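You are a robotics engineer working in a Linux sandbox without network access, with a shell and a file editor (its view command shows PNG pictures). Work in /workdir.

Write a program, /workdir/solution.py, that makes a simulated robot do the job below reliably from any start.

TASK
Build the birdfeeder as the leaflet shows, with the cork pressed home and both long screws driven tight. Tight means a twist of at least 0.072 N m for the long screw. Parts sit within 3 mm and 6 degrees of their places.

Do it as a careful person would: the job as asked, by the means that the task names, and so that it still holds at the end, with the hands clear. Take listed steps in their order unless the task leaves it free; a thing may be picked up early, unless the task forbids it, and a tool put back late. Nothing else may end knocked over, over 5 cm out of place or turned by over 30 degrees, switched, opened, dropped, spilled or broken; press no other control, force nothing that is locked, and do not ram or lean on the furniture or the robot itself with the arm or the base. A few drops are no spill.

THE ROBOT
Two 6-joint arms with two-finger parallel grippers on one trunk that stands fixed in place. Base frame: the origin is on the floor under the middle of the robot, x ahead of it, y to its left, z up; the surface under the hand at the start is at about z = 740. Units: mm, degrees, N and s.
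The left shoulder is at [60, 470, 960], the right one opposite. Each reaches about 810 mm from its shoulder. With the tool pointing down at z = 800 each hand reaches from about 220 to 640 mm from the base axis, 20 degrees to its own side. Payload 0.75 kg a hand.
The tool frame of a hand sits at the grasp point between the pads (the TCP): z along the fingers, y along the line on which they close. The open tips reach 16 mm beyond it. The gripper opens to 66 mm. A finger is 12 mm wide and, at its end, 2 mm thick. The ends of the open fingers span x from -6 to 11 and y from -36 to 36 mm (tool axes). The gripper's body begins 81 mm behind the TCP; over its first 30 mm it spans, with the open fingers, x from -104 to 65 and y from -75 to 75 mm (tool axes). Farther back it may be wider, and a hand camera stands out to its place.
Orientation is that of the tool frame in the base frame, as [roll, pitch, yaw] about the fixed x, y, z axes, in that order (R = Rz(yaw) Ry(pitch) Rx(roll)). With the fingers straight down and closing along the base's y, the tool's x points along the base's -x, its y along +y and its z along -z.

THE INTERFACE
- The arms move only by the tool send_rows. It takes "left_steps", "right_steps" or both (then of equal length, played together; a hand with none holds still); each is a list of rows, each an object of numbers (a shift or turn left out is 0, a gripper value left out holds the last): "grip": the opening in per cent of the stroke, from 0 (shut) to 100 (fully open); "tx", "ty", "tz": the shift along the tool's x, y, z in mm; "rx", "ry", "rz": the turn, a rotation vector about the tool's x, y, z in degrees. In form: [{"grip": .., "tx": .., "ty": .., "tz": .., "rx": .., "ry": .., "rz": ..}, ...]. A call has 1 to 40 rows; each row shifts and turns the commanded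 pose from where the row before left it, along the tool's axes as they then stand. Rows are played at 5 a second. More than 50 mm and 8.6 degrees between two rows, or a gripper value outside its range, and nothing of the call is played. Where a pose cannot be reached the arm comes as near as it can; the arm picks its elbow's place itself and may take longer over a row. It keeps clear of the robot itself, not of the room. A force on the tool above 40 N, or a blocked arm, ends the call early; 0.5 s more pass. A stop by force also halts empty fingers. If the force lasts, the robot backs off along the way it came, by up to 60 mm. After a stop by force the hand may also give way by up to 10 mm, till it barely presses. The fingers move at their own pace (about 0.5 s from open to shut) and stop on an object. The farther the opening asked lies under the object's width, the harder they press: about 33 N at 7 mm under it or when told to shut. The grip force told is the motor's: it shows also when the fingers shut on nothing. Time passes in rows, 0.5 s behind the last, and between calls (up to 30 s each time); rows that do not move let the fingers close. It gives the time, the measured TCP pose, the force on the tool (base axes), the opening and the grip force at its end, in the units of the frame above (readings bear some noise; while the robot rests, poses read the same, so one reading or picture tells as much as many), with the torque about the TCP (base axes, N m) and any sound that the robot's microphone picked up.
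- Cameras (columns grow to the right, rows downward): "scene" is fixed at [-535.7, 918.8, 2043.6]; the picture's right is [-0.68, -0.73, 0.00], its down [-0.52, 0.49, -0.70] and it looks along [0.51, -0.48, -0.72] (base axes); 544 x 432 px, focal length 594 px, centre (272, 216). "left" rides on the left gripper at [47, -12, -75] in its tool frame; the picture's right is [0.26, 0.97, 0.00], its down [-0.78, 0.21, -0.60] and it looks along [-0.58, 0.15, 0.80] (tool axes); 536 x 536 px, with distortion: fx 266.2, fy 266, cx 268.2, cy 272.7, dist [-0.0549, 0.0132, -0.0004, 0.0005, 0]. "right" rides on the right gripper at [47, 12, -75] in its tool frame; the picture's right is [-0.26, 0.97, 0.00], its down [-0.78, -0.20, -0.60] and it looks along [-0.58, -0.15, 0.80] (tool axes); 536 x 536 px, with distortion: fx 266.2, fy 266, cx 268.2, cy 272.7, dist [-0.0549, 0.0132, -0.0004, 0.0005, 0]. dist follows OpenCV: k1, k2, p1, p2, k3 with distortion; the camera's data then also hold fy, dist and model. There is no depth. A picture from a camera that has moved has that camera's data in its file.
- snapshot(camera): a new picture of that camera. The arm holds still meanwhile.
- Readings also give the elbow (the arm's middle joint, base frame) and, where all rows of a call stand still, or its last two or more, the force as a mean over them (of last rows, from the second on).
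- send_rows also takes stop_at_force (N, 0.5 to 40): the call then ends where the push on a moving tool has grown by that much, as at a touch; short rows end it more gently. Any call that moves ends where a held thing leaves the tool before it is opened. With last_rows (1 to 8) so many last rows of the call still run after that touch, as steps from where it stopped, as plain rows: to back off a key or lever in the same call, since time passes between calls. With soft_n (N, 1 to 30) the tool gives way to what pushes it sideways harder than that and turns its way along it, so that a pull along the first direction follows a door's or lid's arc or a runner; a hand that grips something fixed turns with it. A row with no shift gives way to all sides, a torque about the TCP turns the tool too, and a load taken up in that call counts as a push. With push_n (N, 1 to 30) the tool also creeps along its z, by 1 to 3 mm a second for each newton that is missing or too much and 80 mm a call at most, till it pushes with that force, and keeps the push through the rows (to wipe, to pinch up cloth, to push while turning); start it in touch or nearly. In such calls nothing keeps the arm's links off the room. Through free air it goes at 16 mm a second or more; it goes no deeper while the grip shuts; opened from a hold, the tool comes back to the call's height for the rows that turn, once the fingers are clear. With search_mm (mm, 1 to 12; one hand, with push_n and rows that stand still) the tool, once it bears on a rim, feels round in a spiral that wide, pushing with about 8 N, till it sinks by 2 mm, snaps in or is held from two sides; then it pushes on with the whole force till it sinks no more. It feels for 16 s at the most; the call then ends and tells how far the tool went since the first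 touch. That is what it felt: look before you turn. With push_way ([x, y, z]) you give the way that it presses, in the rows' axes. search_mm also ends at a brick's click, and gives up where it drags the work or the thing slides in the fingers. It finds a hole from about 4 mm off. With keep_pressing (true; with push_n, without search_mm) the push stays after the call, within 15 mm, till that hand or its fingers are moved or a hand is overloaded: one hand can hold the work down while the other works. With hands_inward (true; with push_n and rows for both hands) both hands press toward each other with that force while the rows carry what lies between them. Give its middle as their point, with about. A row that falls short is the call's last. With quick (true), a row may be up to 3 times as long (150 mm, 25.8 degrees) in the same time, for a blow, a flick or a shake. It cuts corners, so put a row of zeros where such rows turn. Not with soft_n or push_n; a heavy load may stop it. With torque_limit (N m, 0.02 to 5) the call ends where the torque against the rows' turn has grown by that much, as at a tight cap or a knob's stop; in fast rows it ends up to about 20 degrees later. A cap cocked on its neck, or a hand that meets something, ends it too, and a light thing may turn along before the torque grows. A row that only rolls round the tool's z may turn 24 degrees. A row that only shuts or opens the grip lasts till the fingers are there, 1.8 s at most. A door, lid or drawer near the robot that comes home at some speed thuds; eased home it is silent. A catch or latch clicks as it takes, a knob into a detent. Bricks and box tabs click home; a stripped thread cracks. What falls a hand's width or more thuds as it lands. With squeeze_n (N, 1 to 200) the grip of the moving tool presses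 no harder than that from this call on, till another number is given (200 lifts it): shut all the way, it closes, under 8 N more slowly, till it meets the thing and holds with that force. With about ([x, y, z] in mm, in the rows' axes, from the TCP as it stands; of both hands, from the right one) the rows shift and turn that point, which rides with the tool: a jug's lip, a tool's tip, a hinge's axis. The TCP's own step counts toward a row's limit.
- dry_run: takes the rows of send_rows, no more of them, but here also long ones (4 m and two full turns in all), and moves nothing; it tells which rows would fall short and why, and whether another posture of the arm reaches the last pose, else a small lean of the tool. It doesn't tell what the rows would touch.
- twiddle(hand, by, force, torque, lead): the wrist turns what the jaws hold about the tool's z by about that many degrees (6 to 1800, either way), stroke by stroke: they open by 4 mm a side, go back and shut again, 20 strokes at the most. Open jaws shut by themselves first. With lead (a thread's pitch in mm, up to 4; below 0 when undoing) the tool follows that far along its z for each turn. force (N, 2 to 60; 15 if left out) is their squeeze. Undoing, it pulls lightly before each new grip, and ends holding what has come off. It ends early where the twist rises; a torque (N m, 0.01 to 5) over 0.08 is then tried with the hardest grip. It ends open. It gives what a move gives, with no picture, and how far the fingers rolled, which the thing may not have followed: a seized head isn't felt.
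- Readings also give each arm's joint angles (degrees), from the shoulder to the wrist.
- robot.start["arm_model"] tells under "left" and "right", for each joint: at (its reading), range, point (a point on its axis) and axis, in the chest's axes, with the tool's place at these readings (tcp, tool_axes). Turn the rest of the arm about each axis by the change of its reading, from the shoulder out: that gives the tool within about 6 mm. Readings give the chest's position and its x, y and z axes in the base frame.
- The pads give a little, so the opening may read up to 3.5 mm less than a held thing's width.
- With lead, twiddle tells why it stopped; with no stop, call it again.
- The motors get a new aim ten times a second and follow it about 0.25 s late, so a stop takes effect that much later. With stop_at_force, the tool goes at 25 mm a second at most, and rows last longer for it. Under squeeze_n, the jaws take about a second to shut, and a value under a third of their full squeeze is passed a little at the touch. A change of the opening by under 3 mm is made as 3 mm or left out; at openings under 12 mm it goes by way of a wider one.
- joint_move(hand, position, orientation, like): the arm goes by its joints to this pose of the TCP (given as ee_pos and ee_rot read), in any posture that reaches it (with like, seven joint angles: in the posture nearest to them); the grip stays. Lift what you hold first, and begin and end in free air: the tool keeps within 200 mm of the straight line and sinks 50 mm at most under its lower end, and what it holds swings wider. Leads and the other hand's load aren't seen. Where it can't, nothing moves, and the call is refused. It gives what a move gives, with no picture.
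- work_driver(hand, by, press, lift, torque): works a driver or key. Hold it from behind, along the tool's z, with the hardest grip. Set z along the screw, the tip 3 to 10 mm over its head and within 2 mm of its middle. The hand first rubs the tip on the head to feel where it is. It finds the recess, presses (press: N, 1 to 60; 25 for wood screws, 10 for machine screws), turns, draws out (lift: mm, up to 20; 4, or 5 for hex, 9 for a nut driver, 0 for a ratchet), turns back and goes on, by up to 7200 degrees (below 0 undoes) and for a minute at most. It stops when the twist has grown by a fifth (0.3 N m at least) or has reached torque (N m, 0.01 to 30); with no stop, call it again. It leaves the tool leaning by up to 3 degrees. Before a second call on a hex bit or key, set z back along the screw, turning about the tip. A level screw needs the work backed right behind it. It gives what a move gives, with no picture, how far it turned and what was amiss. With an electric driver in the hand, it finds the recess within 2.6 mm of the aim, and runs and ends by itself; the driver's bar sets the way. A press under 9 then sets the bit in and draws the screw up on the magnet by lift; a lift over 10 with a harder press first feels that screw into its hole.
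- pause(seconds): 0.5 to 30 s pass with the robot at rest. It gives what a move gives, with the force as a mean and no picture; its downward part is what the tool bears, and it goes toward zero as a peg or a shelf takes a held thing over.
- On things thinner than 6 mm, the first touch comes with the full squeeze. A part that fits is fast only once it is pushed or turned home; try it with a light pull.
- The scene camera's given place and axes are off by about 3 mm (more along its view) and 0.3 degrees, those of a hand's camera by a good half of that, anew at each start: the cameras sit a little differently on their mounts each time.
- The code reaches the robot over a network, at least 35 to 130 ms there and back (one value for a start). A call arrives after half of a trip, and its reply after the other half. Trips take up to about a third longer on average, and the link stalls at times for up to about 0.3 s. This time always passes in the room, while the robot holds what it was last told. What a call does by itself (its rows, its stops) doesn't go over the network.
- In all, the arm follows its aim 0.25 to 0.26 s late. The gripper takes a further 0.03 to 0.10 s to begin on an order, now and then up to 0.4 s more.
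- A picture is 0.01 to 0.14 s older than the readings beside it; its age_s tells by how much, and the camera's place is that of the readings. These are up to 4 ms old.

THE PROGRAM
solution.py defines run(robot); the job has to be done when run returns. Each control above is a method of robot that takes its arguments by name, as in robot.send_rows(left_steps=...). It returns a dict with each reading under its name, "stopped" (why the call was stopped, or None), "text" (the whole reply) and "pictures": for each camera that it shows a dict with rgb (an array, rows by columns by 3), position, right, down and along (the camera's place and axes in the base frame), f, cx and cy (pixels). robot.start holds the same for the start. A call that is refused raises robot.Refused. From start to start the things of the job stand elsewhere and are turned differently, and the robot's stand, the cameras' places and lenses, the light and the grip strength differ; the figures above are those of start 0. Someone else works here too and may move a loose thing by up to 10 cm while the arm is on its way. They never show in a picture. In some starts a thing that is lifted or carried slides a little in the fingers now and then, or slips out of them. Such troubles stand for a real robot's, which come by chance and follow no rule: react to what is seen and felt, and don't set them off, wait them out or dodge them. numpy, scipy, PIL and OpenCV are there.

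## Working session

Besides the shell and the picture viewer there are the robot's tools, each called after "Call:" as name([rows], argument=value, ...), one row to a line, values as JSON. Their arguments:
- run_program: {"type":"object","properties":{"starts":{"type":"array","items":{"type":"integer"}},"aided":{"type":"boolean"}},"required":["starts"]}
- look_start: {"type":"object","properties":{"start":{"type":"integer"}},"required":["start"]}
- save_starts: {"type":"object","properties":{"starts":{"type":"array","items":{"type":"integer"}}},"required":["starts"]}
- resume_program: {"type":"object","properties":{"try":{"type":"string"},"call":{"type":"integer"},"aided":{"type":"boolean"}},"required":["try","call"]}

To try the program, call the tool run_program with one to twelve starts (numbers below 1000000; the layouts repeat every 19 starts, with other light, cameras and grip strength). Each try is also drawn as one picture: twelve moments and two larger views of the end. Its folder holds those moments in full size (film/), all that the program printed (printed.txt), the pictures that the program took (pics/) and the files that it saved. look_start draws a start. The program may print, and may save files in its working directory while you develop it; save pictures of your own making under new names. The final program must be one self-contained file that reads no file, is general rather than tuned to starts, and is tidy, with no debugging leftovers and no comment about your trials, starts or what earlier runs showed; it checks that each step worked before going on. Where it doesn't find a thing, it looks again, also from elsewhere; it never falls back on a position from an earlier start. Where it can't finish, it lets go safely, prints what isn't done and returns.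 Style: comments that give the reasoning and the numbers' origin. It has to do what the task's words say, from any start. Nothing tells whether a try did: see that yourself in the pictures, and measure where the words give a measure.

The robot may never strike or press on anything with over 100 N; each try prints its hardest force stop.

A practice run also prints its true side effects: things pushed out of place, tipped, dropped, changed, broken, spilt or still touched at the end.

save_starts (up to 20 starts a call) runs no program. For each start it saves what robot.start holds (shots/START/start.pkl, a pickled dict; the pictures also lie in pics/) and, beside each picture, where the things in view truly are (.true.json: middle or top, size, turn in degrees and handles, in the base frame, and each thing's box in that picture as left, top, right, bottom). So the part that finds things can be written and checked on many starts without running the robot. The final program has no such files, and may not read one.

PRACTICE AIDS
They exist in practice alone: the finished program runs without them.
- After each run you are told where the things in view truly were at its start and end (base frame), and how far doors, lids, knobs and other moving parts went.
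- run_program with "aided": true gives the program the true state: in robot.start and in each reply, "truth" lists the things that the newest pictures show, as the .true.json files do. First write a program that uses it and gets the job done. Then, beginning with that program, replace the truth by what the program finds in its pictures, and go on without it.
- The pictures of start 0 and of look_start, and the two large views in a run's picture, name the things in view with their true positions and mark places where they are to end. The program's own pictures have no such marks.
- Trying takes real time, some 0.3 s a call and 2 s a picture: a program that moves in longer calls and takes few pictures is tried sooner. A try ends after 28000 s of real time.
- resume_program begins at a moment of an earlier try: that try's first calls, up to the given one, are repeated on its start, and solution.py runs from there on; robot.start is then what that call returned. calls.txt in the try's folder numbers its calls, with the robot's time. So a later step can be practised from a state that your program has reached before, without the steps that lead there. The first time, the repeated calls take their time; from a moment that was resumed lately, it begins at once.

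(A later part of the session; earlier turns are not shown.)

```bash
cd /workdir && cat src/m_job.py
```

```text
# ----------------------------------------------------------------------------
# The job.
# ----------------------------------------------------------------------------
# The base is where neither arm reaches all of it, so it is drawn near, with its ridge across the
# robot's front: there the left arm reaches both gables' seats and the right arm the roof's.
SITE = np.array([338.0, 30.0])
TIGHT = 0.072            # N m, as the task asks
WRIST_FRICTION = 0.13    # N m; the most that the wrist's twist reads with nothing to resist it
SUNK = 2.3 + THREAD / 2  # the bit sits 2.3 mm deep in a head; deeper than this, it has gone down with the screw or beside it
FOOTPRINT = Shape([box(-110, 110, -107.3, 107.3, 0, 28, False)], step=8)


class Job(Handling):
    def __init__(self, robot):
        super().__init__(robot)
        self.fast = []        # the cork once it is home, and the screws once they are tight

    def loose(self):
        return [t for t in self.bench.things if t.parent is None and t.kind in SEATS]

    def seats(self, kind, feeder=None):
        feeder = self.feeder(kind) if feeder is None else feeder
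        taken = [t.seat for t in self.bench.of(kind) if t.seat is not None]
        free = [seat for seat in SEATS[kind] if all(np.linalg.norm((seat - other)[:3, 3]) > 10 for other in taken)]
        # A screw slides the last part of its way by itself: lower down, the fingers would meet the hanger.
        short = 58 if kind is SCREW else 0
        return [Goal(feeder @ seat @ likeness, kind.entry, seat, likeness, short) for seat in free for likeness in likenesses(kind)]

    def spots(self, thing, way=()):
        """Free places on the table, off the base's way, from which a hand can later take the thing to its seat."""
        kind, at = thing.kind, thing.pose()[:2, 3]
        if kind in (PANE, SCREW, DRIVER):
            return []  # they do not stand by themselves
        seats, onward = self.seats(kind, way[-1] if way else None), []
        for hand, grasp in itertools.product(self.bench.hands, grasps(kind)):
            cost = grasp.cost + min(strain(hand, shifted(seat.T @ grasp.T, (seat.entry + HOVER) * EZ)) for seat in seats)
            if cost < 8 and not grasp.rough:
                onward.append((cost, hand, grasp))
        onward = sorted(onward, key=lambda option: option[0])[:40]
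        solids = self.bench.solids([thing]) + [(FOOTPRINT, T) for T in way]
        grid = [np.array([x, y]) for x in range(265, 581, 35) for y in range(-440, 521, 40)]
        goals, holder = [], thing.parent if thing.parent in self.bench.hands else None
        for xy, yaw in itertools.product(grid, range(0, kind.symmetry, 45)):
            T = flat(*xy, TABLE, yaw) @ kind.rests[0]
            if holder and all(strain(holder, T @ likeness @ inv(thing.T)) > 25 for likeness in likenesses(kind)):
                continue
            if all(gap(thing.shape, T, *solid, 14) >= 14 for solid in solids):
                cramped = (25 - min(25, *(gap(thing.shape, T, *solid, 25) for solid in solids))) / 1.5
                later = min((cost + strain(hand, T @ grasp.T) for cost, hand, grasp in onward), default=0)
                goals.append(Goal(T, 0, cost=later + cramped + np.linalg.norm(xy - at) / 200 + (max(310 - xy[0], 0) / 40) ** 2))
        goals.sort(key=lambda goal: goal.cost)
        return [Goal(goal.T @ likeness, 0, cost=goal.cost) for goal in goals[:120] for likeness in likenesses(kind)]

    def recover(self):
        """After trouble: notes what has left the fingers, and draws the hands back from what they touch."""
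        for hand in self.bench.hands:
            thing = hand.held
            if thing and not hand.grasp.holds(hand):
                thing.pass_to(None, spread(10, 10))
                thing.lost, hand.held = True, None
            if self.bench.space(hand, postures=[]).room(hand.q, hand.width, hand.load()) < 10:
                with contextlib.suppress(Trouble):
                    hand.retreat(shifted(hand.pose(), 30 * EZ)) if hand.held else hand.back_off(40)

    def persist(self, what, done, step, tries=8):
        """Repeats a step, which goes on from however things then stand, till done() holds."""
        for _ in range(tries):
            if done():
                return
            checkpoint(self, what)  # DEV
            try:
                for thing in self.bench.things:
                    if thing.lost:
                        self.survey.find_again(thing)
                if not done():
                    step()
            except Trouble as trouble:
                print(f'{what}: {trouble}')
                note('TROUBLE', what, trouble)  # DEV
                self.recover()
        if not done():
            raise Trouble(f'gave up on {what}')

    def move(self, thing, goals, limit=60.0):
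        """Takes the thing, if it is not held yet, to one of the goals; False if no grasp serves for any."""
        chosen = plan(self.bench, thing, goals, limit) if goals else None
        if chosen:
            hand, grasp, goal = chosen
            if hand.held is None:
                self.take(hand, thing, grasp)
            if hand.held is thing:
                (self.set_down if goal.seat is None else self.seat)(hand, goal)
        return bool(chosen)

    def unseat(self, kind, limit):
        """The roof or the hanger counts as not fitted if it has slid off its seat by that much; tells whether it has."""
        part, = self.bench.of(kind)
        if part.seat is not None and misfit(part.shape, part.T, part.seat).max() > limit:
            part.seat = None
        return part.seat is None

    def right_up(self, hand, gable):
        """Pushed out by over 6 degrees, a gable may jam in its pocket. The held pane, turned flat to it and
        15 mm down its outer face, strokes it upright. They touch 10.5 mm from the gable's middle."""
        def tool(lean, yaw, out, up):
            contact = pose((-10.5 - out, 0, GABLE_HEIGHT + up), turn(EY, lean))
            return self.base.pose() @ gable.seat @ contact @ flat(0, 0, -15, yaw) @ inv(hand.held.T)

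        clear = GABLE_HEIGHT * lean_of(gable) * DEG + 8
        ways = [[tool(lean, yaw, *at) for at in ((clear, 40), (clear, 0), (-1, 0), (8, 0), (8, 40))]
                for lean in (0, 15, 25) for yaw in (-90, 90)]
        way = min(ways, key=lambda poses: max(strain(hand, T) for T in poses))
        postures = [hand.joints_for(T) for T in way]
        self.bench.make_way(hand, postures)
        self.bench.travel(hand, postures[0])
        for T in way[1:]:
            hand.go(T, STEADY / 2)
        gable.put(self.base, gable.seat, spread(0.4, (0.3, 2, 0.3)))

    def fit(self, kind):
        """Seats one more part of the kind. One that only an awkward grasp takes there goes by way of the
        table, and so does one that fails again and again; but a pane goes no more easily into its rack."""
        waiting = [t for t in self.bench.of(kind) if t.seat is None]
        thing = max(waiting, key=lambda t: (t.parent in self.bench.hands, t.pose()[0, 3]))
        limits, failures = iter([15]), itertools.count(1)

        def step():
            held = thing.parent in self.bench.hands
            if kind is SCREW and len(waiting) == 2 and self.unseat(HANGER, 4.0):
                self.clear_hands()
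                self.fit_all(HANGER)
            elif held and kind is PANE and max(map(lean_of, self.bench.of(GABLE))) > 6:
                self.right_up(thing.parent, max(self.bench.of(GABLE), key=lean_of))
            elif held and kind is not PANE and next(failures) % (3 if kind is SCREW else 2) == 0:
                self.put_away(thing.parent)
            elif not (self.move(thing, self.seats(kind), next(limits, 60)) or self.move(thing, self.spots(thing))
                      or self.rake(thing) or self.move(thing, self.seats(kind))):
                thing.lost = thing.parent is None
                raise Trouble('it is out of reach')

        self.persist(f'the {kind.name}', lambda: thing.seat is not None, step, 10)

    def fit_all(self, kind):
        while any(thing.seat is None for thing in self.bench.of(kind)):
            self.fit(kind)

    def ways(self):
        """Ways for the base to a site, as (cost, poses, loose things in the way); the cheapest is returned."""
        start, loose = self.base.pose(), self.loose()
        fixed = self.bench.solids(loose + [self.base])
        margins = [min(6, gap(FOOTPRINT, start, *solid) - 1) for solid in fixed]
        nearest = wrap(-90 - yaw_of(start), 180)
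        options = []
        for dx, dy, turned, bend, (begin, end) in itertools.product(
                (-10, 0, 10, 25), range(-50, 31, 10), [nearest] + [nearest - math.copysign(180, nearest)] * (abs(nearest) > 50),
                ((0, 0), (0, -40), (0, 40), (-50, 0)), ((0, 1), (0, 0.5), (0.5, 1))[:3 if abs(nearest) > 15 else 1]):
            cost = (dx / 12) ** 2 + (dy / 20) ** 2 + abs(turned) / 60 + np.abs(bend).sum() / 80 + 0.3 * (end - begin < 1)
            options.append((cost, SITE + (dx, dy), turned, np.array(bend), begin, end))
        best = (math.inf, None, None)
        for cost, site, turned, bend, begin, end in sorted(options, key=lambda option: option[0]):
            if cost >= best[0]:
                break
            way = [flat(*start[:2, 3] + t * (site - start[:2, 3]) + 4 * t * (1 - t) * bend, TABLE,
                        yaw_of(start) + turned * np.clip((t - begin) / (end - begin), 0, 1)) for t in np.linspace(0, 1, 15)[1:]]
            onward = [shifted(way[-1], -by * EY) for by in (60, 120, 180)]
            if all(gap(FOOTPRINT, T, *solid, 6) >= margin for T in way[::-1] + onward for solid, margin in zip(fixed, margins)):
                # What would be left between the base and the robot's stand is in the way, too.
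                blocking = [t for t in loose if any(gap(FOOTPRINT, T, t.shape, t.pose(), 12) < 12
                                                    for T in way + [shifted(way[-1], -30 * EX)])]
                cost += sum(1 if t.kind is WEDGE else 4 for t in blocking)
                if cost < best[0]:
                    best = (cost, way, blocking)
        if best[1] is None:
            raise Trouble('there is no free way for the base')
        note('way', best[0], best[1][-1][:2, 3], [t.kind.name for t in best[2]])  # DEV
        return best[1:]

    def drag(self, way):
        """Takes the base by a wall and slides it as far along the way as one grasp allows."""
        options = []
        for hand in self.bench.hands:
            planner = Planner(self.bench, hand, self.base)
            for grasp in grasps(BASE):
                strains = [strain(hand, T @ grasp.T) for T in [self.base.pose()] + way]
                joints = [hand.joints_for(T @ grasp.T) for T in [self.base.pose()] + way]
                count = next((k for k, q in enumerate(joints) if q is None or k and np.abs(q - joints[k - 1]).max() > 40), len(joints)) - 1
                if count > 0:
                    # Pulled off its line of travel, the base twists in the fingers.
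                    lever = np.cross(unit(way[-1][:3, 3] - self.base.pose()[:3, 3]), self.base.pose()[:3, :3] @ grasp.T[:3, 3])[2]
                    cost = grasp.cost + max(strains[:count + 1]) + (lever / 50) ** 2 + (len(way) - count) + 8 * (count < len(way))
                    options.append((cost, planner, grasp, count))
        best, least = None, math.inf
        for cost, planner, grasp, count in sorted(options, key=lambda option: option[0]):
            if cost < least:
                last = way[count - 1] @ grasp.T
                cost += planner.taking(grasp) + planner.crowding(
                    planner.after, [(T @ grasp.T, grasp.opening, ()) for T in way[count - 1::-3]]
                    + [(planner.hand.standoff(last, grasp.depth + 10), grasp.opening, ())])
            if cost < least:
                best, least = (planner.hand, grasp, count), cost
        if best is None:
            raise Trouble('the base is out of reach')
        hand, grasp, count = best
        note('drag', hand.name, least, grasp.T[:3, 3], count)  # DEV
        self.bench.make_way(hand, [hand.joints_for(T @ grasp.T) for T in way[count - 1::-3]])
        if self.reach_for(hand, self.base, grasp):
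            self.close_on(hand, self.base, grasp)
            hand.held = None
            try:
                path = [hand.joints_for(T @ inv(self.base.T), 1.0) for T in way[:count]]
                hand.follow([q for q in path if q is not None], STEADY, touch=True)
            finally:
                hand.held = self.base
                self.let_go(hand, None, spread(1, 1))
                T = self.base.pose()
                self.base.put(None, flat(*T[:2, 3], TABLE, yaw_of(T)), lying(BASE, 4, 3))
            self.base.lost = not self.look([hand], self.base)
            note('dragged', self.base.T[:3, 3], yaw_of(self.base.T))  # DEV

    def base_near(self):
        T = self.base.pose()
        dx, dy = T[:2, 3] - SITE
        return not self.base.lost and -18 < dx < 32 and -58 < dy < 38 and abs(wrap(yaw_of(T) + 90, 180)) < 7

    def clear_away(self, thing, way):
        """Takes a thing off the base's way, by the easiest means first. The wedge comes first in the leaflet,
        so it may go straight to its seat."""
        seats = self.seats(WEDGE) if thing.kind is WEDGE else []
        if not self.move(thing, seats, 9):
            spots = self.spots(thing, way)
            if not (self.move(thing, spots, 25) or self.rake(thing) or self.move(thing, spots + seats)
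                    or thing.parent and self.move(thing, self.spots(thing))):
                raise Trouble(f'the {thing.kind.name} is in the way and out of reach')

    def bring_base(self):
        def step():
            way, blocking = self.ways()
            blocking = [hand.held for hand in self.bench.hands if hand.held] + sorted(blocking, key=lambda t: t.kind is not WEDGE)
            if blocking:
                self.clear_away(blocking[0], way)
            else:
                self.drag(way)

        self.persist('the base', self.base_near, step, 14)

    def touch(self, thing, touches, shove=np.zeros(3)):
        """Brings the fingers' ends to the best of some poses at the thing, from which they can also go on
        by the shove. Returns that hand and pose, or None if the thing was not where it was thought."""
        options = [(touch.cost + max(strain(hand, shifted(thing.pose() @ touch.T, by)) for by in (shove, 20 * EZ)), hand, touch)
                   for hand in self.bench.hands if hand.held is None for touch in touches]
        planners, best, least = {hand: Planner(self.bench, hand, thing) for hand in self.bench.hands}, None, 60.0
        for cost, hand, touch in sorted(options, key=lambda option: option[0]):
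            if cost < least:
                poses = [shifted(thing.pose() @ touch.T, share * shove) for share in (0.33, 0.67, 1)]
                cost += planners[hand].taking(touch) + planners[hand].crowding(planners[hand].after, [(T, touch.opening, ()) for T in poses])
            if cost < least:
                best, least = (hand, touch), cost
        if best is None:
            raise Trouble(f'the {thing.kind.name} is out of reach')
        note('touch', best[0].name, least, tw(inv(DOWN_T) @ best[1].T)[3:])  # DEV
        self.bench.make_way(best[0], [best[0].joints_for(shifted(thing.pose() @ best[1].T, shove))])
        return best if self.reach_for(best[0], thing, best[1]) else None

    def push(self, thing, touches, way, distance, slack):
        """Pushes a thing over the table by the distance; the fingers start `slack` mm short of it."""
        hand, touch = self.touch(thing, touches, (distance + slack) * way) or (None, None)
        if hand:
            start = thing.pose()
            try:
                hand.go(shifted(start @ touch.T, (distance + slack) * way), STEADY / 2, touch=True)
            finally:
                gone = max((hand.pose() - start @ touch.T)[:3, 3] @ way - slack, 0)
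                thing.put(None, shifted(start, gone * way), lying(thing.kind, 4, 3))
            hand.back_off(75, 40)
            thing.lost = not self.look([hand], thing)
            note('pushed', thing.T[:3, 3], yaw_of(thing.T))  # DEV

    def rake(self, thing):
        """Close to the stand no hand fits round the wedge. The shut fingers, leaning away from the stand by
        their own taper, reach its near slope and draw it out as far as there is room. False if that is no help."""
        if thing.kind is not WEDGE or thing.parent is not None or thing.pose()[0, 3] > 240:
            return False
        near, solids = -math.copysign(1, thing.pose()[0, 1]), self.bench.solids([thing])
        way = -near * thing.pose()[:3, 1]
        room = next((by for by in range(0, 55, 3) if any(gap(thing.shape, shifted(thing.pose(), by * way), *solid, 1) < 1
                                                         for solid in solids)), 55) - 4
        touches = [Grasp((0, near * (y + 5.5), 31.8 - 0.955 * y), 90 + 90 * s, pitch, -s * near * roll, 0, 0, 45,
                         cost=(12 - y) / 2, round_=True)
                   for y in (5, 7, 9, 12) for s in SIGNS for pitch in range(-30, 31, 10) for roll in (16, 20, 24)]
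        if room > 10:
            self.push(thing, touches, way, room, 4)
        return room > 10

    def press(self, hand, force):
        """Presses straight down; tells whether something snapped. The robot's own pressing ends at 30 N. For
        more, the hand is sent 60 mm down, which the force stop cuts short at some 50 N."""
        way = hand.firm_way()
        if force <= 30:
            reply = hand.send([{}] * 12, push_n=force, push_way=way.tolist())
        else:
            reply = hand.send(shifts([force / 8 * way] * 8))
        note('press', force, reply['stopped'], reply[hand.name + '_force'])  # DEV
        hand.withdraw(-35 * way)
        return 'snap' in (reply.get('heard') or '')

    def press_cork(self):
        """The cork snaps as it goes home, and the loose roof may slide under the push."""
        (cork,), (roof,) = self.bench.of(CORK), self.bench.of(ROOF)
        touches = [Grasp((0, 0, 26 + 5 * abs(math.sin(pitch * DEG))), yaw, pitch, 0, 14, 14, 12, cost=(pitch / 12) ** 2)
                   for yaw in range(0, 360, 30) for pitch in range(-30, 31, 10)]
        forces = iter((30, 50, 60, 70, 70, 70))

        def step():
            self.fit_all(ROOF)
            hand, touch = self.touch(cork, touches) or (None, None)
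            if hand:
                force = next(forces)
                snapped = self.press(hand, force)
                hand.back_off(30)
                hand.open_to(OPENING)
                self.belief.loosen(roof.block, lying(ROOF, 2, 1))
                self.belief.loosen(cork.block, spread((0.5, 0.5, 2), (2, 2, 0.1)))
                self.review(roof, self.base, cork)
                # Home, the cap's underside lies on the ridge; vision then has it within a millimetre.
                proud = (cork.T - inv(roof.seat) @ cork.seat)[2, 3]
                note('pressed', snapped, proud, tw(inv(roof.seat) @ roof.T))  # DEV
                if snapped or force > 50 and proud < 1:
                    self.fast.append(cork)
                self.unseat(ROOF, 1.8)

        self.persist('pressing the cork', lambda: cork in self.fast, step, 5)
        self.fit_all(ROOF)

    def heads(self, screw, shove=np.zeros(3)):
        """The driver's poses on the screw's head."""
        head = flat(*apply(screw.pose(), (0, 0, SCREW_LENGTH)) + shove)
        return [Goal(head @ flat(0, 0, 0, yaw), 0, np.eye(4), flat(0, 0, 0, yaw), kept=True) for yaw in range(0, 360, 30)]

    def short_of_reach(self, limit):
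        """How far the feeder has to go to the right for the right arm to stand the driver on both screws
        within that limit of strain."""
        hand, grasp = self.bench.right, grasps(DRIVER)[0]
        for by in range(0, 300, 5):
            hovers = [[shifted(goal.T @ grasp.T, HOVER * EZ) for goal in self.heads(screw, -by * EY)] for screw in self.bench.of(SCREW)]
            if all(min(strain(hand, T) for T in poses) < limit for poses in hovers):
                return by
        raise Trouble('the driver cannot reach the screws')

    def push_feeder(self):
        """Both open fingers push low on the end wall, which keeps the feeder straight. Beside a rack they
        have to be closer together, or higher up."""
        def step():
            end = math.copysign(1, self.base.pose()[1, 0])
            touches = [Grasp((end * 119, 0, z), 90 + 90 * end * s, s * pitch, 0, width, width, 20, cost=z / 3 - width / 10)
                       for s in SIGNS for pitch in (25, 35, 45, 55) for width in (OPENING, 45, 25) for z in (14, 21)]
            self.push(self.base, touches, -end * self.base.pose()[:3, 0], self.short_of_reach(0.2), 7)

        self.persist('pushing the feeder', lambda: not self.base.lost and self.short_of_reach(0.9) == 0, step, 4)

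    def run_driver(self, approach):
        """The driver runs while its bit is pressed on, and sinks by 1.8 mm a call, till its clutch slips with
        a click. The wrist then bears the screw's twist. Tells whether that is enough with the screw down, and
        how deep the bit went. Where it stops sinking it is led round once, in case it has missed the recess."""
        hand, depth, stalls, twisted = approach.hand, -math.inf, 0, False
        way = hand.firm_way(hand.held.T[:3, 3])
        circle = np.diff([np.zeros(3)] + [turn(EZ, 25 * k) @ EX * 3.2 for k in range(15)] + [np.zeros(3)] * 2, axis=0)
        try:
            for _ in range(14):
                reply = hand.send(shifts(circle) if stalls else [{}] * 10, push_n=8, push_way=way.tolist())
                before, depth = depth, FLOOR + SCREW_LENGTH - (hand.held.pose() - self.base.pose())[2, 3]
                note('drive', stalls, reply['stopped'], reply[hand.name + '_wrist_torque'], reply[hand.name + '_force'], depth, tw(inv(approach.place()) @ hand.held.pose()))  # DEV
                confirmed = twisted or 'click' in (reply.get('heard') or '')
                twisted = reply[hand.name + '_wrist_torque'][2] > TIGHT + WRIST_FRICTION and depth > SUNK
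                stalls = stalls + 1 if depth < before + 0.7 and not twisted else 0
                if reply['stopped'] or approach.miss() > 8 or stalls > 1:
                    break
                if twisted and confirmed:
                    return True, depth
            return False, depth
        finally:
            hand.withdraw(-35 * way)

    def follow_feeder(self, eyes, screw):
        """The clutch's twist is about as much as the table's friction bears, so the whole feeder may have
        turned clockwise round the screw. The steps are 2.5 mm at its far corners."""
        views = [self.bench.snap(hand) for hand in eyes]
        self.bench.shift(views, self.base, [screw.seat @ flat(0, 0, 0, -by) @ inv(screw.seat) for by in np.arange(2, 60, 0.7)])
        self.belief.loosen(self.base.block, lying(BASE, 1.5, 0.7))
        self.bench.measure(views, self.base, self.upset(self.base))
        note('followed', self.base.T[:3, 3], yaw_of(self.base.T))  # DEV

    def drive(self, screw):
        """A bit that sinks all the way and meets no twist has come down beside the head. After two such
        misses the aim is led round, by as much as the recess catches."""
        (driver,), (roof,), (hanger,) = (self.bench.of(kind) for kind in (DRIVER, ROOF, HANGER))
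        misses = []

        def head():
            return flat(*apply(screw.pose(), (0, 0, SCREW_LENGTH)))

        def step():
            chosen = plan(self.bench, driver, self.heads(screw), 60)
            if chosen is None:
                raise Trouble('the driver cannot reach')
            hand, grasp, goal = chosen
            if hand.held is None:
                self.take(hand, driver, grasp)
            if hand.held is driver:
                approach = Approach(self, hand, goal, head, [self.base, roof, hanger, screw])
                aside = 2.6 * scout(len(misses), 1)
                approach.align(5, 1.2, aside)
                approach.observe()
                approach.align(4, 1.0, aside)
                approach.go(-3, aside)
                tight, depth = self.run_driver(approach)
                self.follow_feeder(approach.eyes, screw)
                if tight:
                    self.fast.append(screw)
                    return
                self.stand(screw, screw.seat, 2.5 if depth > SUNK else 1.0)
                if depth < SUNK:
                    approach.jog()
                else:
                    misses.append(aside)
                self.review(screw, hanger, roof)

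        self.persist('driving a screw', lambda: screw in self.fast, step, 10)

    def put_away(self, hand):
        """What the hand holds goes back where it came from, or onto a free place of the table."""
        thing = hand.held
        if thing:
            step = functools.partial(self.put_back, hand) if thing.home else lambda: self.move(thing, self.spots(thing))
            self.persist(f'putting the {thing.kind.name} away', lambda: hand.held is None, step, 4)

    def drive_screws(self):
        self.push_feeder()
        for screw in self.bench.of(SCREW):
            self.belief.loosen(screw.block, spread((0.1, 0.1, 0.5), (0.3, 0.3, 0.1)))
            self.review(screw, *self.bench.of(HANGER), *self.bench.of(ROOF))
            note('head', tw(inv(screw.seat) @ screw.T), sds(self.belief.doubt(self.base, screw)))  # DEV
        for screw in sorted(self.bench.of(SCREW), key=lambda screw: screw.pose()[1, 3]):
            self.drive(screw)
        self.put_away(self.bench.right)

    def take_stock(self):
        self.survey.take_stock()
        self.base = self.survey.base

    def clear_hands(self):
        for hand in self.bench.hands:
            try:
                self.put_away(hand)
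                self.bench.park(hand)
            except Trouble as trouble:
                print(f'Not clear: {trouble}')

    def run(self):
        steps = [('finding the kit', self.take_stock), ('placing the base', self.bring_base)]
        for kind in SEATS:
            steps.append((f'fitting the {kind.name}', functools.partial(self.fit_all, kind)))
            if kind is CORK:
                steps.append(('pressing the cork', self.press_cork))
        steps.append(('driving the screws', self.drive_screws))
        steps = steps[getattr(self, 'stage', 0):]  # DEV
        try:
            while steps:
                steps[0][1]()
                steps.pop(0)
                self.stage = getattr(self, 'stage', 0) + 1  # DEV
        except Trouble as trouble:
            print(f'Stopped: {trouble}. Not done: ' + ', '.join(name for name, _ in steps) + '.')
        self.clear_hands()
        if not steps:
            print('The birdfeeder is built.')


def run(robot):
    Job(robot).run()
```

```bash
cd /workdir && cat dev/endv.py; ls runs/068_start234/pics | sed -n 60,110p | tr '\n' ' '; sed -n 140,170p runs/068_start234/calls.txt | cut -c1-200
```

```text
"python dev/endv.py RUN: the second pane's last pictures and the last pictures of a built-file run"
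import sys,glob,os
from PIL import Image, ImageDraw
run=glob.glob('/workdir/runs/'+sys.argv[1]+'*')[0]
pics=sorted(glob.glob(run+'/pics/*.png'))
sel=[p for p in pics if os.path.basename(p)[:3] in sys.argv[2].split(',')] if len(sys.argv)>2 else pics[-8:-4]
S=int(sys.argv[3]) if len(sys.argv)>3 else 500
im=Image.new('RGB',(S*min(3,len(sel)),S*((len(sel)+2)//3)))
for k,p in enumerate(sel):
    a=Image.open(p).convert('RGB').resize((S,S)); ImageDraw.Draw(a).text((5,5),os.path.basename(p),fill='yellow'); im.paste(a,(S*(k%3),S*(k//3)))
im.save('/workdir/tmp/a.png')
083_right.png 092_right.json 092_right.png 095_left.json 095_left.png 097_left.json 097_left.png 103_left.json 103_left.png 110_left.json 110_left.png 111_right.json 111_right.png 114_left.json 114_left.png 115_right.json 115_right.png 118_left.json 118_left.png 119_right.json 119_right.png 125_left.json 125_left.png 126_right.json 126_right.png 129_left.json 129_left.png 131_left.json 131_left.png 136_left.json 136_left.png 142_left.json 142_left.png 143_right.json 143_right.png 146_left.json 146_left.png 147_right.json 147_right.png 150_left.json 150_left.png 151_right.json 151_right.png 156_left.json 156_left.png 157_right.json 157_right.png 160_left.json 160_left.png 163_left.json 163_left.png 140 350.3 s send_rows
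141 350.5 s snapshot
142 350.5 s snapshot
143 354.4 s send_rows
144 354.5 s snapshot
145 354.6 s snapshot
146 357.3 s send_rows
147 362.3 s send_rows
148 362.3 s snapshot
149 362.4 s snapshot
150 363.7 s send_rows
151 364.6 s send_rows
152 368.2 s send_rows
153 369.2 s send_rows
154 369.2 s snapshot
155 369.3 s snapshot
156 378.6 s send_rows
157 380.1 s send_rows
158 380.2 s snapshot
159 381.4 s joint_move
160 384.5 s send_rows
161 384.6 s snapshot
162 388.6 s send_rows
163 389.6 s send_rows
164 392.6 s send_rows
165 392.6 s snapshot
166 398.6 s send_rows
167 407.3 s send_rows
168 413.5 s send_rows
169 421.9 s send_rows
170 422.0 s snapshot
```

```bash
cd /workdir && ls runs/068_start234/pics/*.png | xargs -n1 basename | tr '\n' ' '; echo; cat runs/068_start234/pics/160_left.json; echo; grep -c snapshot runs/068_start234/calls.txt; ls runs/068_start234; grep snapshot runs/068_start234/calls.txt | awk '{print NR": "$1" "$2}' | sed -n 50,80p
```

```text
000_left.png 000_right.png 000_scene.png 006_left.png 009_left.png 012_left.png 014_left.png 017_left.png 019_left.png 022_left.png 024_left.png 031_right.png 034_right.png 036_right.png 040_right.png 043_right.png 046_right.png 051_left.png 053_left.png 058_left.png 061_left.png 062_right.png 064_left.png 065_right.png 068_left.png 069_right.png 074_left.png 075_right.png 081_right.png 083_right.png 092_right.png 095_left.png 097_left.png 103_left.png 110_left.png 111_right.png 114_left.png 115_right.png 118_left.png 119_right.png 125_left.png 126_right.png 129_left.png 131_left.png 136_left.png 142_left.png 143_right.png 146_left.png 147_right.png 150_left.png 151_right.png 156_left.png 157_right.png 160_left.png 163_left.png 167_left.png 170_left.png 171_right.png 173_left.png 174_right.png 177_left.png 178_right.png 184_left.png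 185_right.png 188_left.png 191_left.png 196_left.png 202_left.png 203_right.png 206_left.png 207_right.png 213_left.png 220_left.png 223_right.png 225_right.png 227_right.png 229_right.png 231_right.png 233_right.png 236_right.png 238_right.png 240_right.png 242_right.png 245_right.png 248_right.png 250_right.png 252_right.png 254_right.png 256_right.png 258_right.png 260_right.png 263_right.png 265_right.png 268_right.png 270_right.png 273_left.png 275_left.png 278_right.png 280_right.png 282_right.png 284_right.png 286_right.png 288_right.png 290_right.png 292_right.png 296_right.png 298_left.png 300_right.png 302_right.png 304_right.png 306_right.png 308_right.png 310_right.png 313_right.png 315_right.png 317_right.png 320_right.png 322_left.png 324_left.png 326_left.png 328_right.png 331_right.png 333_right.png 335_left.png 337_right.png 339_right.png 341_right.png 343_right.png 345_left.png 348_right.png 350_right.png 353_right.png 355_right.png 357_right.png 359_right.png 361_right.png 363_right.png 365_right.png 367_right.png 370_left.png 373_left.png 375_left.png 377_right.png 379_right.png 381_right.png 384_right.png 386_right.png 388_right.png 391_right.png 393_right.png 395_right.png 397_right.png 399_left.png 401_right.png 403_right.png 406_right.png 408_right.png 410_right.png 412_right.png 415_right.png 417_right.png 419_left.png 421_left.png 423_left.png 426_right.png 429_right.png 431_right.png 434_left.png 436_right.png 438_right.png 440_right.png 442_right.png 444_right.png 446_left.png 448_right.png 451_right.png 455_right.png 457_right.png 459_right.png 461_right.png 463_right.png 465_right.png 467_right.png 469_left.png 471_left.png 474_left.png 476_left.png 478_left.png 482_right.png 484_right.png 486_right.png 488_right.png 490_right.png 492_right.png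 494_right.png 496_right.png 498_right.png 500_left.png 502_left.png 506_right.png 508_right.png 510_right.png 512_right.png 514_right.png 516_right.png 518_left.png 520_left.png 522_left.png 524_left.png 526_right.png 529_right.png 531_right.png 534_right.png 537_left.png 539_right.png 541_right.png 543_right.png 545_right.png 547_left.png 549_left.png 551_right.png 553_right.png 557_right.png 559_right.png 561_left.png 563_left.png 565_left.png 567_left.png 569_left.png 
{"position": [541.7, 368.7, 996.4], "right": [0.4097, -0.9116, 0.0345], "down": [-0.7369, -0.3084, 0.6016], "along": [-0.5378, -0.272, -0.798], "f": 266.2, "cx": 268.2, "cy": 272.7, "fy": 266.0, "dist": [-0.0549, 0.0132, -0.0004, 0.0005, 0], "model": "radial", "age_s": 0.016}
226
calls.txt
film
film.png
pics
printed.txt
solution.py
50: 130 323.4
51: 132 330.9
52: 135 335.1
53: 139 342.7
54: 141 350.5
55: 142 350.5
56: 144 354.5
57: 145 354.6
58: 148 362.3
59: 149 362.4
60: 154 369.2
61: 155 369.3
62: 158 380.2
63: 161 384.6
64: 165 392.6
65: 170 422.0
66: 171 422.0
67: 174 427.6
68: 175 427.6
69: 180 455.7
70: 186 465.2
71: 189 470.0
72: 191 472.3
73: 193 475.3
74: 195 477.4
75: 197 482.4
76: 199 486.6
77: 201 491.1
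78: 203 496.1
79: 205 500.0
80: 207 510.3
```

```bash
cd /workdir && python dev/endv.py 068_start234 188,191,196,202,203,206,207,213,220 500
```

```text
(no output)
```

View /workdir/tmp/a.png

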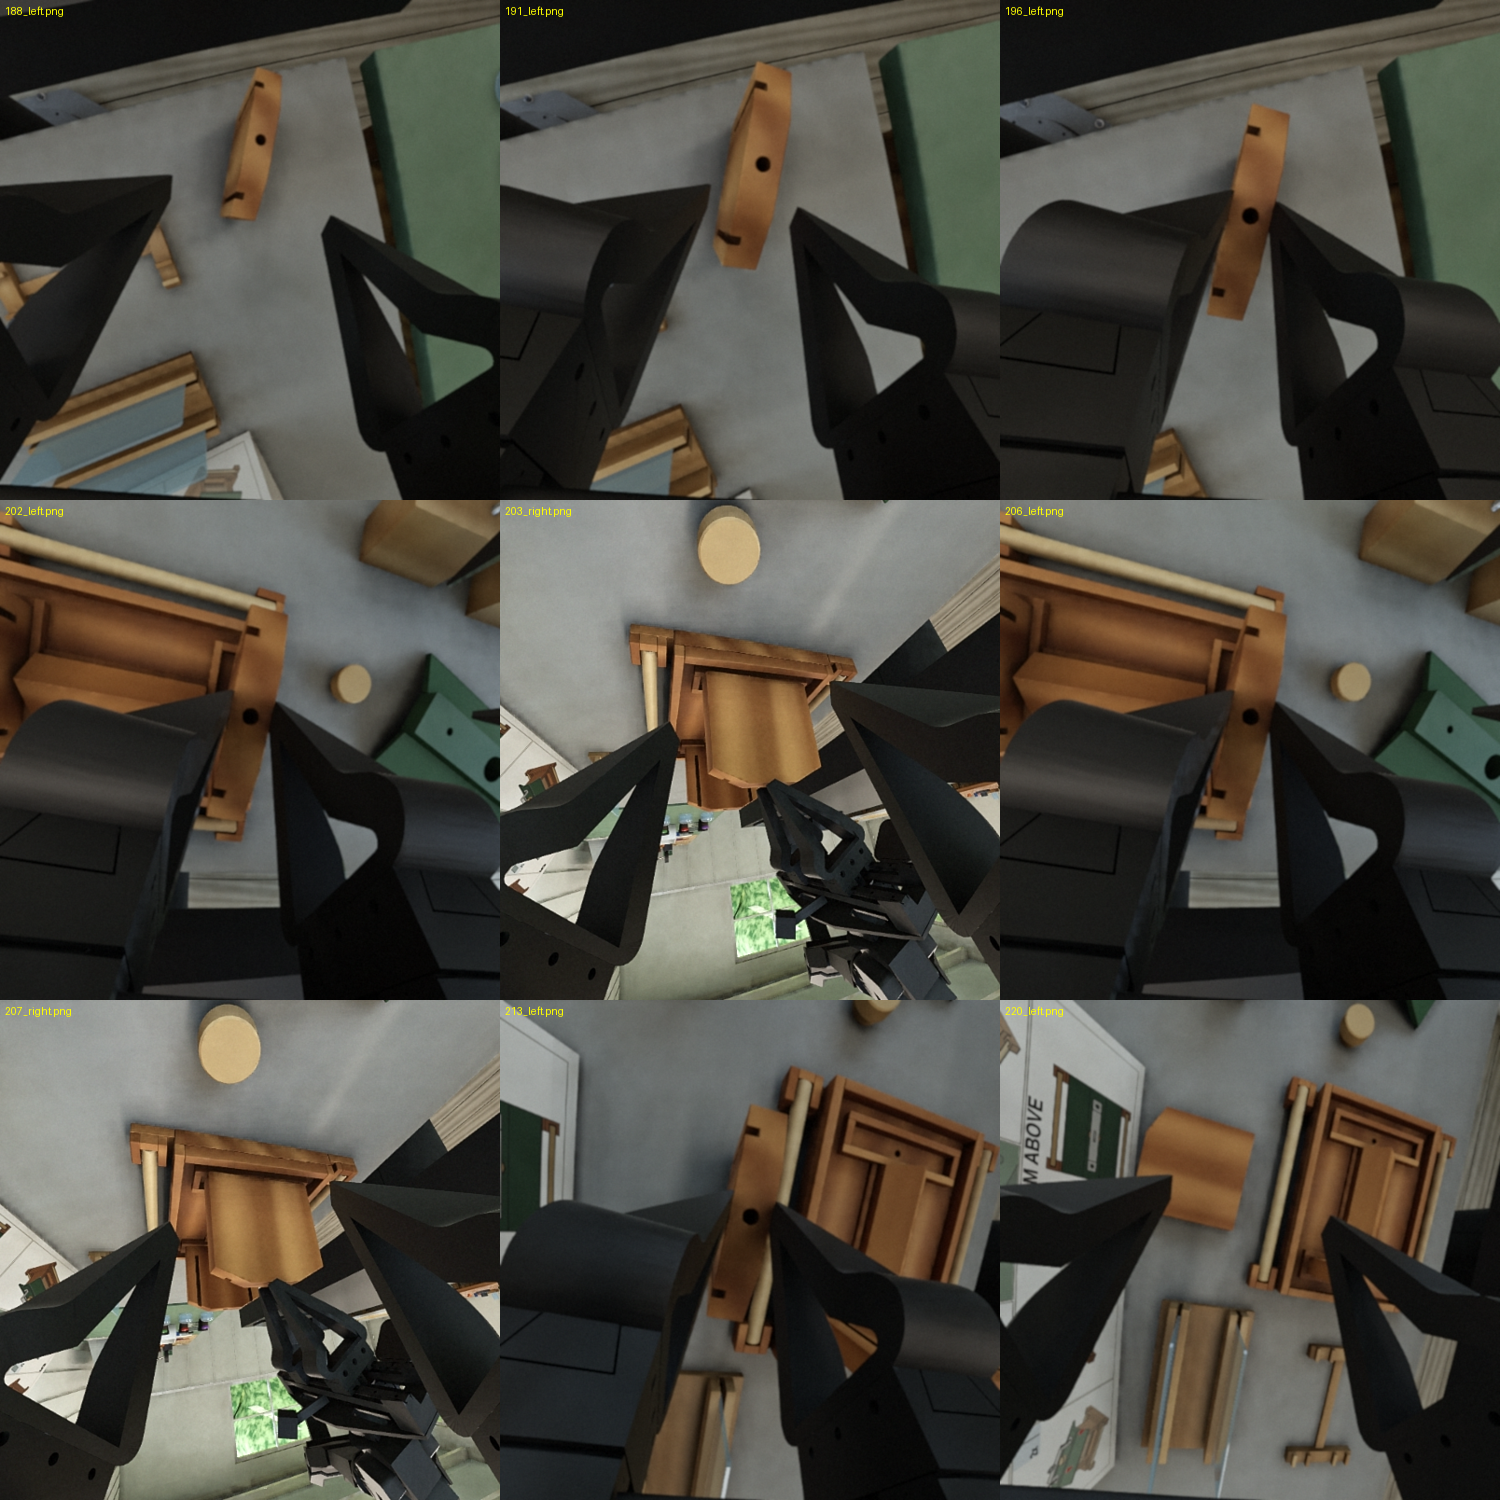

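```bash
cd /workdir && python dev/endv.py 068_start234 163,167,170,171,191,196,202,203,213 500; cat src/h_bench.py
```

```text
# ----------------------------------------------------------------------------
# The bench: both hands and all things found so far.
# ----------------------------------------------------------------------------
# Till the table has been searched, everything up to the height of a standing driver counts as taken,
# and so does the far side, where the leaflet leans.
UNSEEN = [(Shape([box(150, 900, -700, 700, TABLE, TABLE + 230, False)], step=50), np.eye(4)),
          (Shape([box(650, 900, -700, 700, TABLE, TABLE + 270, False)], step=50), np.eye(4))]
FEWEST = 20.0   # pixels of edge; fewer tell nothing


class Bench:
    def __init__(self, robot):
        self.robot, self.belief, self.things, self.unseen = robot, Belief(), [], UNSEEN
        self.left, self.right = self.hands = Hand(self, 'left'), Hand(self, 'right')

    def call(self, control, **arguments):
        try:
            reply = getattr(self.robot, control)(**arguments)
        except self.robot.Refused as refusal:
            raise Trouble(f'{control} was refused: {refusal}') from None
        if reply.get('heard'): note('heard', reply['heard'])  # DEV
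        for hand in self.hands:
            if hand.name + '_ee_pos' in reply:
                hand.moved_to(hand.solve(hand.reading(reply)))
                hand.width, hand.squeeze = reply[hand.name + '_grip_width'], reply[hand.name + '_gripper_force']
        return reply

    def other(self, hand):
        return self.right if hand is self.left else self.left

    def of(self, kind):
        return [thing for thing in self.things if thing.kind is kind]

    def solids(self, without=()):
        """The things that are in no hand, but for those named and what rests in them."""
        return self.unseen + [(thing.shape, thing.pose()) for thing in self.things
                              if not thing.missing() and not {*thing.carriers()} & {*without, *self.hands}]

    def space(self, hand, without=(), postures=None):
        """The other arm counts where it stands, unless other postures, or none, are given."""
        other = self.other(hand)
        return Space(hand, self.solids(without), other, [other.q] if postures is None else postures)

    def make_way(self, hand, postures):
        """Parks the other arm if it is near any of the postures."""
        other = self.other(hand)
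        space = Space(hand, [], other, [other.q], furniture=False)
        if any(space.room(q, OPENING, hand.load(), 30) < 30 for q in postures if q is not None):
            self.park(other)

    def travel(self, hand, goal, width=None, may_park=True):
        """Takes the hand to the joint angles; the other arm makes way if it has to. Out of a narrow place
        it goes slowly, and then needs less of a berth."""
        if goal is None:
            raise Trouble(f'the {hand.name} arm cannot reach')
        widest, speed = max(hand.width, width or 0), FAST if hand.held is None else 0.75 * FAST
        for berth in (BERTH, BERTH, 12, 7, 3):
            path = self.space(hand).route(hand.q, goal, widest, hand.load(), berth=berth)
            if path is not None:
                note('berth', berth) if berth < BERTH else 0  # DEV
                return hand.follow(path, speed * (berth / BERTH) ** 0.7, width)
            if may_park:
                self.park(self.other(hand))
        raise Trouble(f'no free way for the {hand.name} arm')

    def visit(self, hand, postures):
        """Takes the empty hand to the first of the postures that has a free way; tells whether one had."""
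        for q in postures:
            if q is hand.q:
                return True
            path = self.space(hand).route(hand.q, q, OPENING, tries=10)
            if path is not None:
                hand.follow(path, FAST, OPENING)
                return True
        return False

    def park(self, hand):
        """Takes the hand to its own side, high up."""
        goal = hand.joints_for(pose((290, 470 * hand.side, 1070), facing(0)))
        if np.abs(goal - hand.q).max() > 5:
            self.travel(hand, goal, may_park=False)

    def snap(self, hand):
        picture = self.call('snapshot', camera=hand.name)['pictures'][hand.name]
        hand.moved_to(hand.solve(given_pose(picture) @ inv(hand.mount)))
        return View(hand, picture, hand.q, hand.width)

    def add(self, kind, T, deviations, parent=None):
        self.things.append(Thing(self.belief, kind, T, deviations, parent))
        return self.things[-1]

    def screens(self, point, thing=None):
        """What may hide the thing from a viewpoint: the other things and the other gripper, in the camera's frame."""
        other, back = self.other(point.arm), inv(point.pose())
        solids = [(t.shape, t.pose()) for t in self.things if t is not thing and not t.missing()] + [(other.gripper(), other.pose())]
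        return [(shape, back @ T) for shape, T in solids]

    def match(self, view, thing, guess=None):
        """The thing's fit in the view; None if it does not show there."""
        expected, doubt = self.belief.relative(view, thing)[0], self.belief.doubt(view, thing)
        match = view.match(thing.shape, expected, doubt, self.screens(view, thing), guess, 8 if guess is None else 12)
        return match if match and match.support >= thing.least and match.length >= FEWEST else None

    def absorb(self, views, thing, guess=None):
        """Learns from each view in turn; tells how many pixels of edge then fit in all."""
        matches = []
        for view in views:
            matches.append(self.match(view, thing, guess))
            if matches[-1]:
                self.belief.learn(view, thing, matches[-1].T, matches[-1].weight, matches[-1].pull)
        matches[:-1] = [match and self.match(view, thing) for view, match in zip(views, matches[:-1])]
        return sum(match.length for match in matches if match)

    def shift(self, views, thing, moves):
        """For what the usual search misses: tries the moves, given in the thing's frame. Tells whether one
        was clearly better, and then has the thing there."""
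        start = thing.T

        def merit(move):
            thing.T, total = start @ move, 0.0
            for view in views:
                T = inv(view.pose()) @ thing.pose()
                total += view.evidence(thing.kind, T, view.visible(thing.shape, T, self.screens(view, thing), 2), 2)
            return total

        here, (best, k) = merit(np.eye(4)), max((merit(move), k) for k, move in enumerate(moves))
        note('  slide', thing.kind.name, int(here), int(best), tw(moves[k]))  # DEV
        moved = best > here + 0.05 * abs(here) + 5
        thing.T = start @ moves[k] if moved else start
        self.belief.loosen(thing.block, moved * np.r_[3 * np.abs(unit(moves[k][:3, 3])), 0, 0, 0])
        return moved

    def slide(self, views, thing):
        """Long edges go on fitting where a thing has been slid along them, by up to the 10 cm that someone may
        move it. A pane is only ever misjudged by a little: in its rack, where it is seen edge on."""
        steps = range(-12, 13) if thing.kind is PANE else range(-102, 103, 4)
        axes = [EX] if thing.kind in (PERCH, PANE) else [EX, EY]
        return self.shift(views, thing, [pose(by * axis) for axis in axes for by in steps if abs(by) > 2])

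    def faces_away(self, views, gable):
        """Whether the grooves are in the gable's other face. All else fits either way round, so only their
        own edges count: from close above, two notches with some 50 pixels of edge, of which 5 may be chance."""
        total = 0.0
        for view, (sign, yaw) in itertools.product(views, ((-1, 0), (1, 180))):
            T = inv(view.pose()) @ gable.pose() @ flat(0, 0, 0, yaw)
            rows = view.visible(gable.shape, T, self.screens(view, gable))
            total += sign * view.evidence(GABLE, T, rows[(rows[:, 0] > 2.9) & (np.abs(np.abs(rows[:, 1]) - GROOVE_Y) < 2.4)])
        note('  faces away?', int(total))  # DEV
        return total > 5

    def measure(self, views, thing, upset=None):
        """Learns from the views; tells whether they show the thing. upset: the covariance of a disturbance
        that it may have had, which is believed only if it brings clearly more edges to fit."""
        before = self.belief.state()
        was = [self.belief.relative(view, thing)[0] for view in views]  # DEV
        length = self.absorb(views, thing)
        # The larger a thing, the more of its edges may fit somewhere by chance.
        chance = 2 * math.sqrt(thing.shape.half[:2].prod()) / 3
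        needed = max(1.12 * length + 15 if thing.seat is None else 1.2 * length + 15 + chance, FEWEST + chance)
        best = self.belief.state()
        steady = length  # DEV
        for first in range(0 if upset is None else len(views)):
            self.belief.restore(before)
            self.belief.loosen(thing.block, upset)
            moved = self.absorb(views[first:] + views[:first], thing)
            if moved > needed:
                length, needed, best = moved, moved, self.belief.state()
        self.belief.restore(best)
        note('  see', ''.join(view.arm.name[0] for view in views), thing.kind.name, 'MOVED %d >' % steady if steady != length else '', int(length), tw(inv(was[0]) @ self.belief.relative(views[0], thing)[0]))  # DEV
        for k, view in enumerate(views): record(len(views) - 1 - k, thing.kind.name, was[k], self.belief.relative(view, thing)[0])  # DEV
        return length > 0
```

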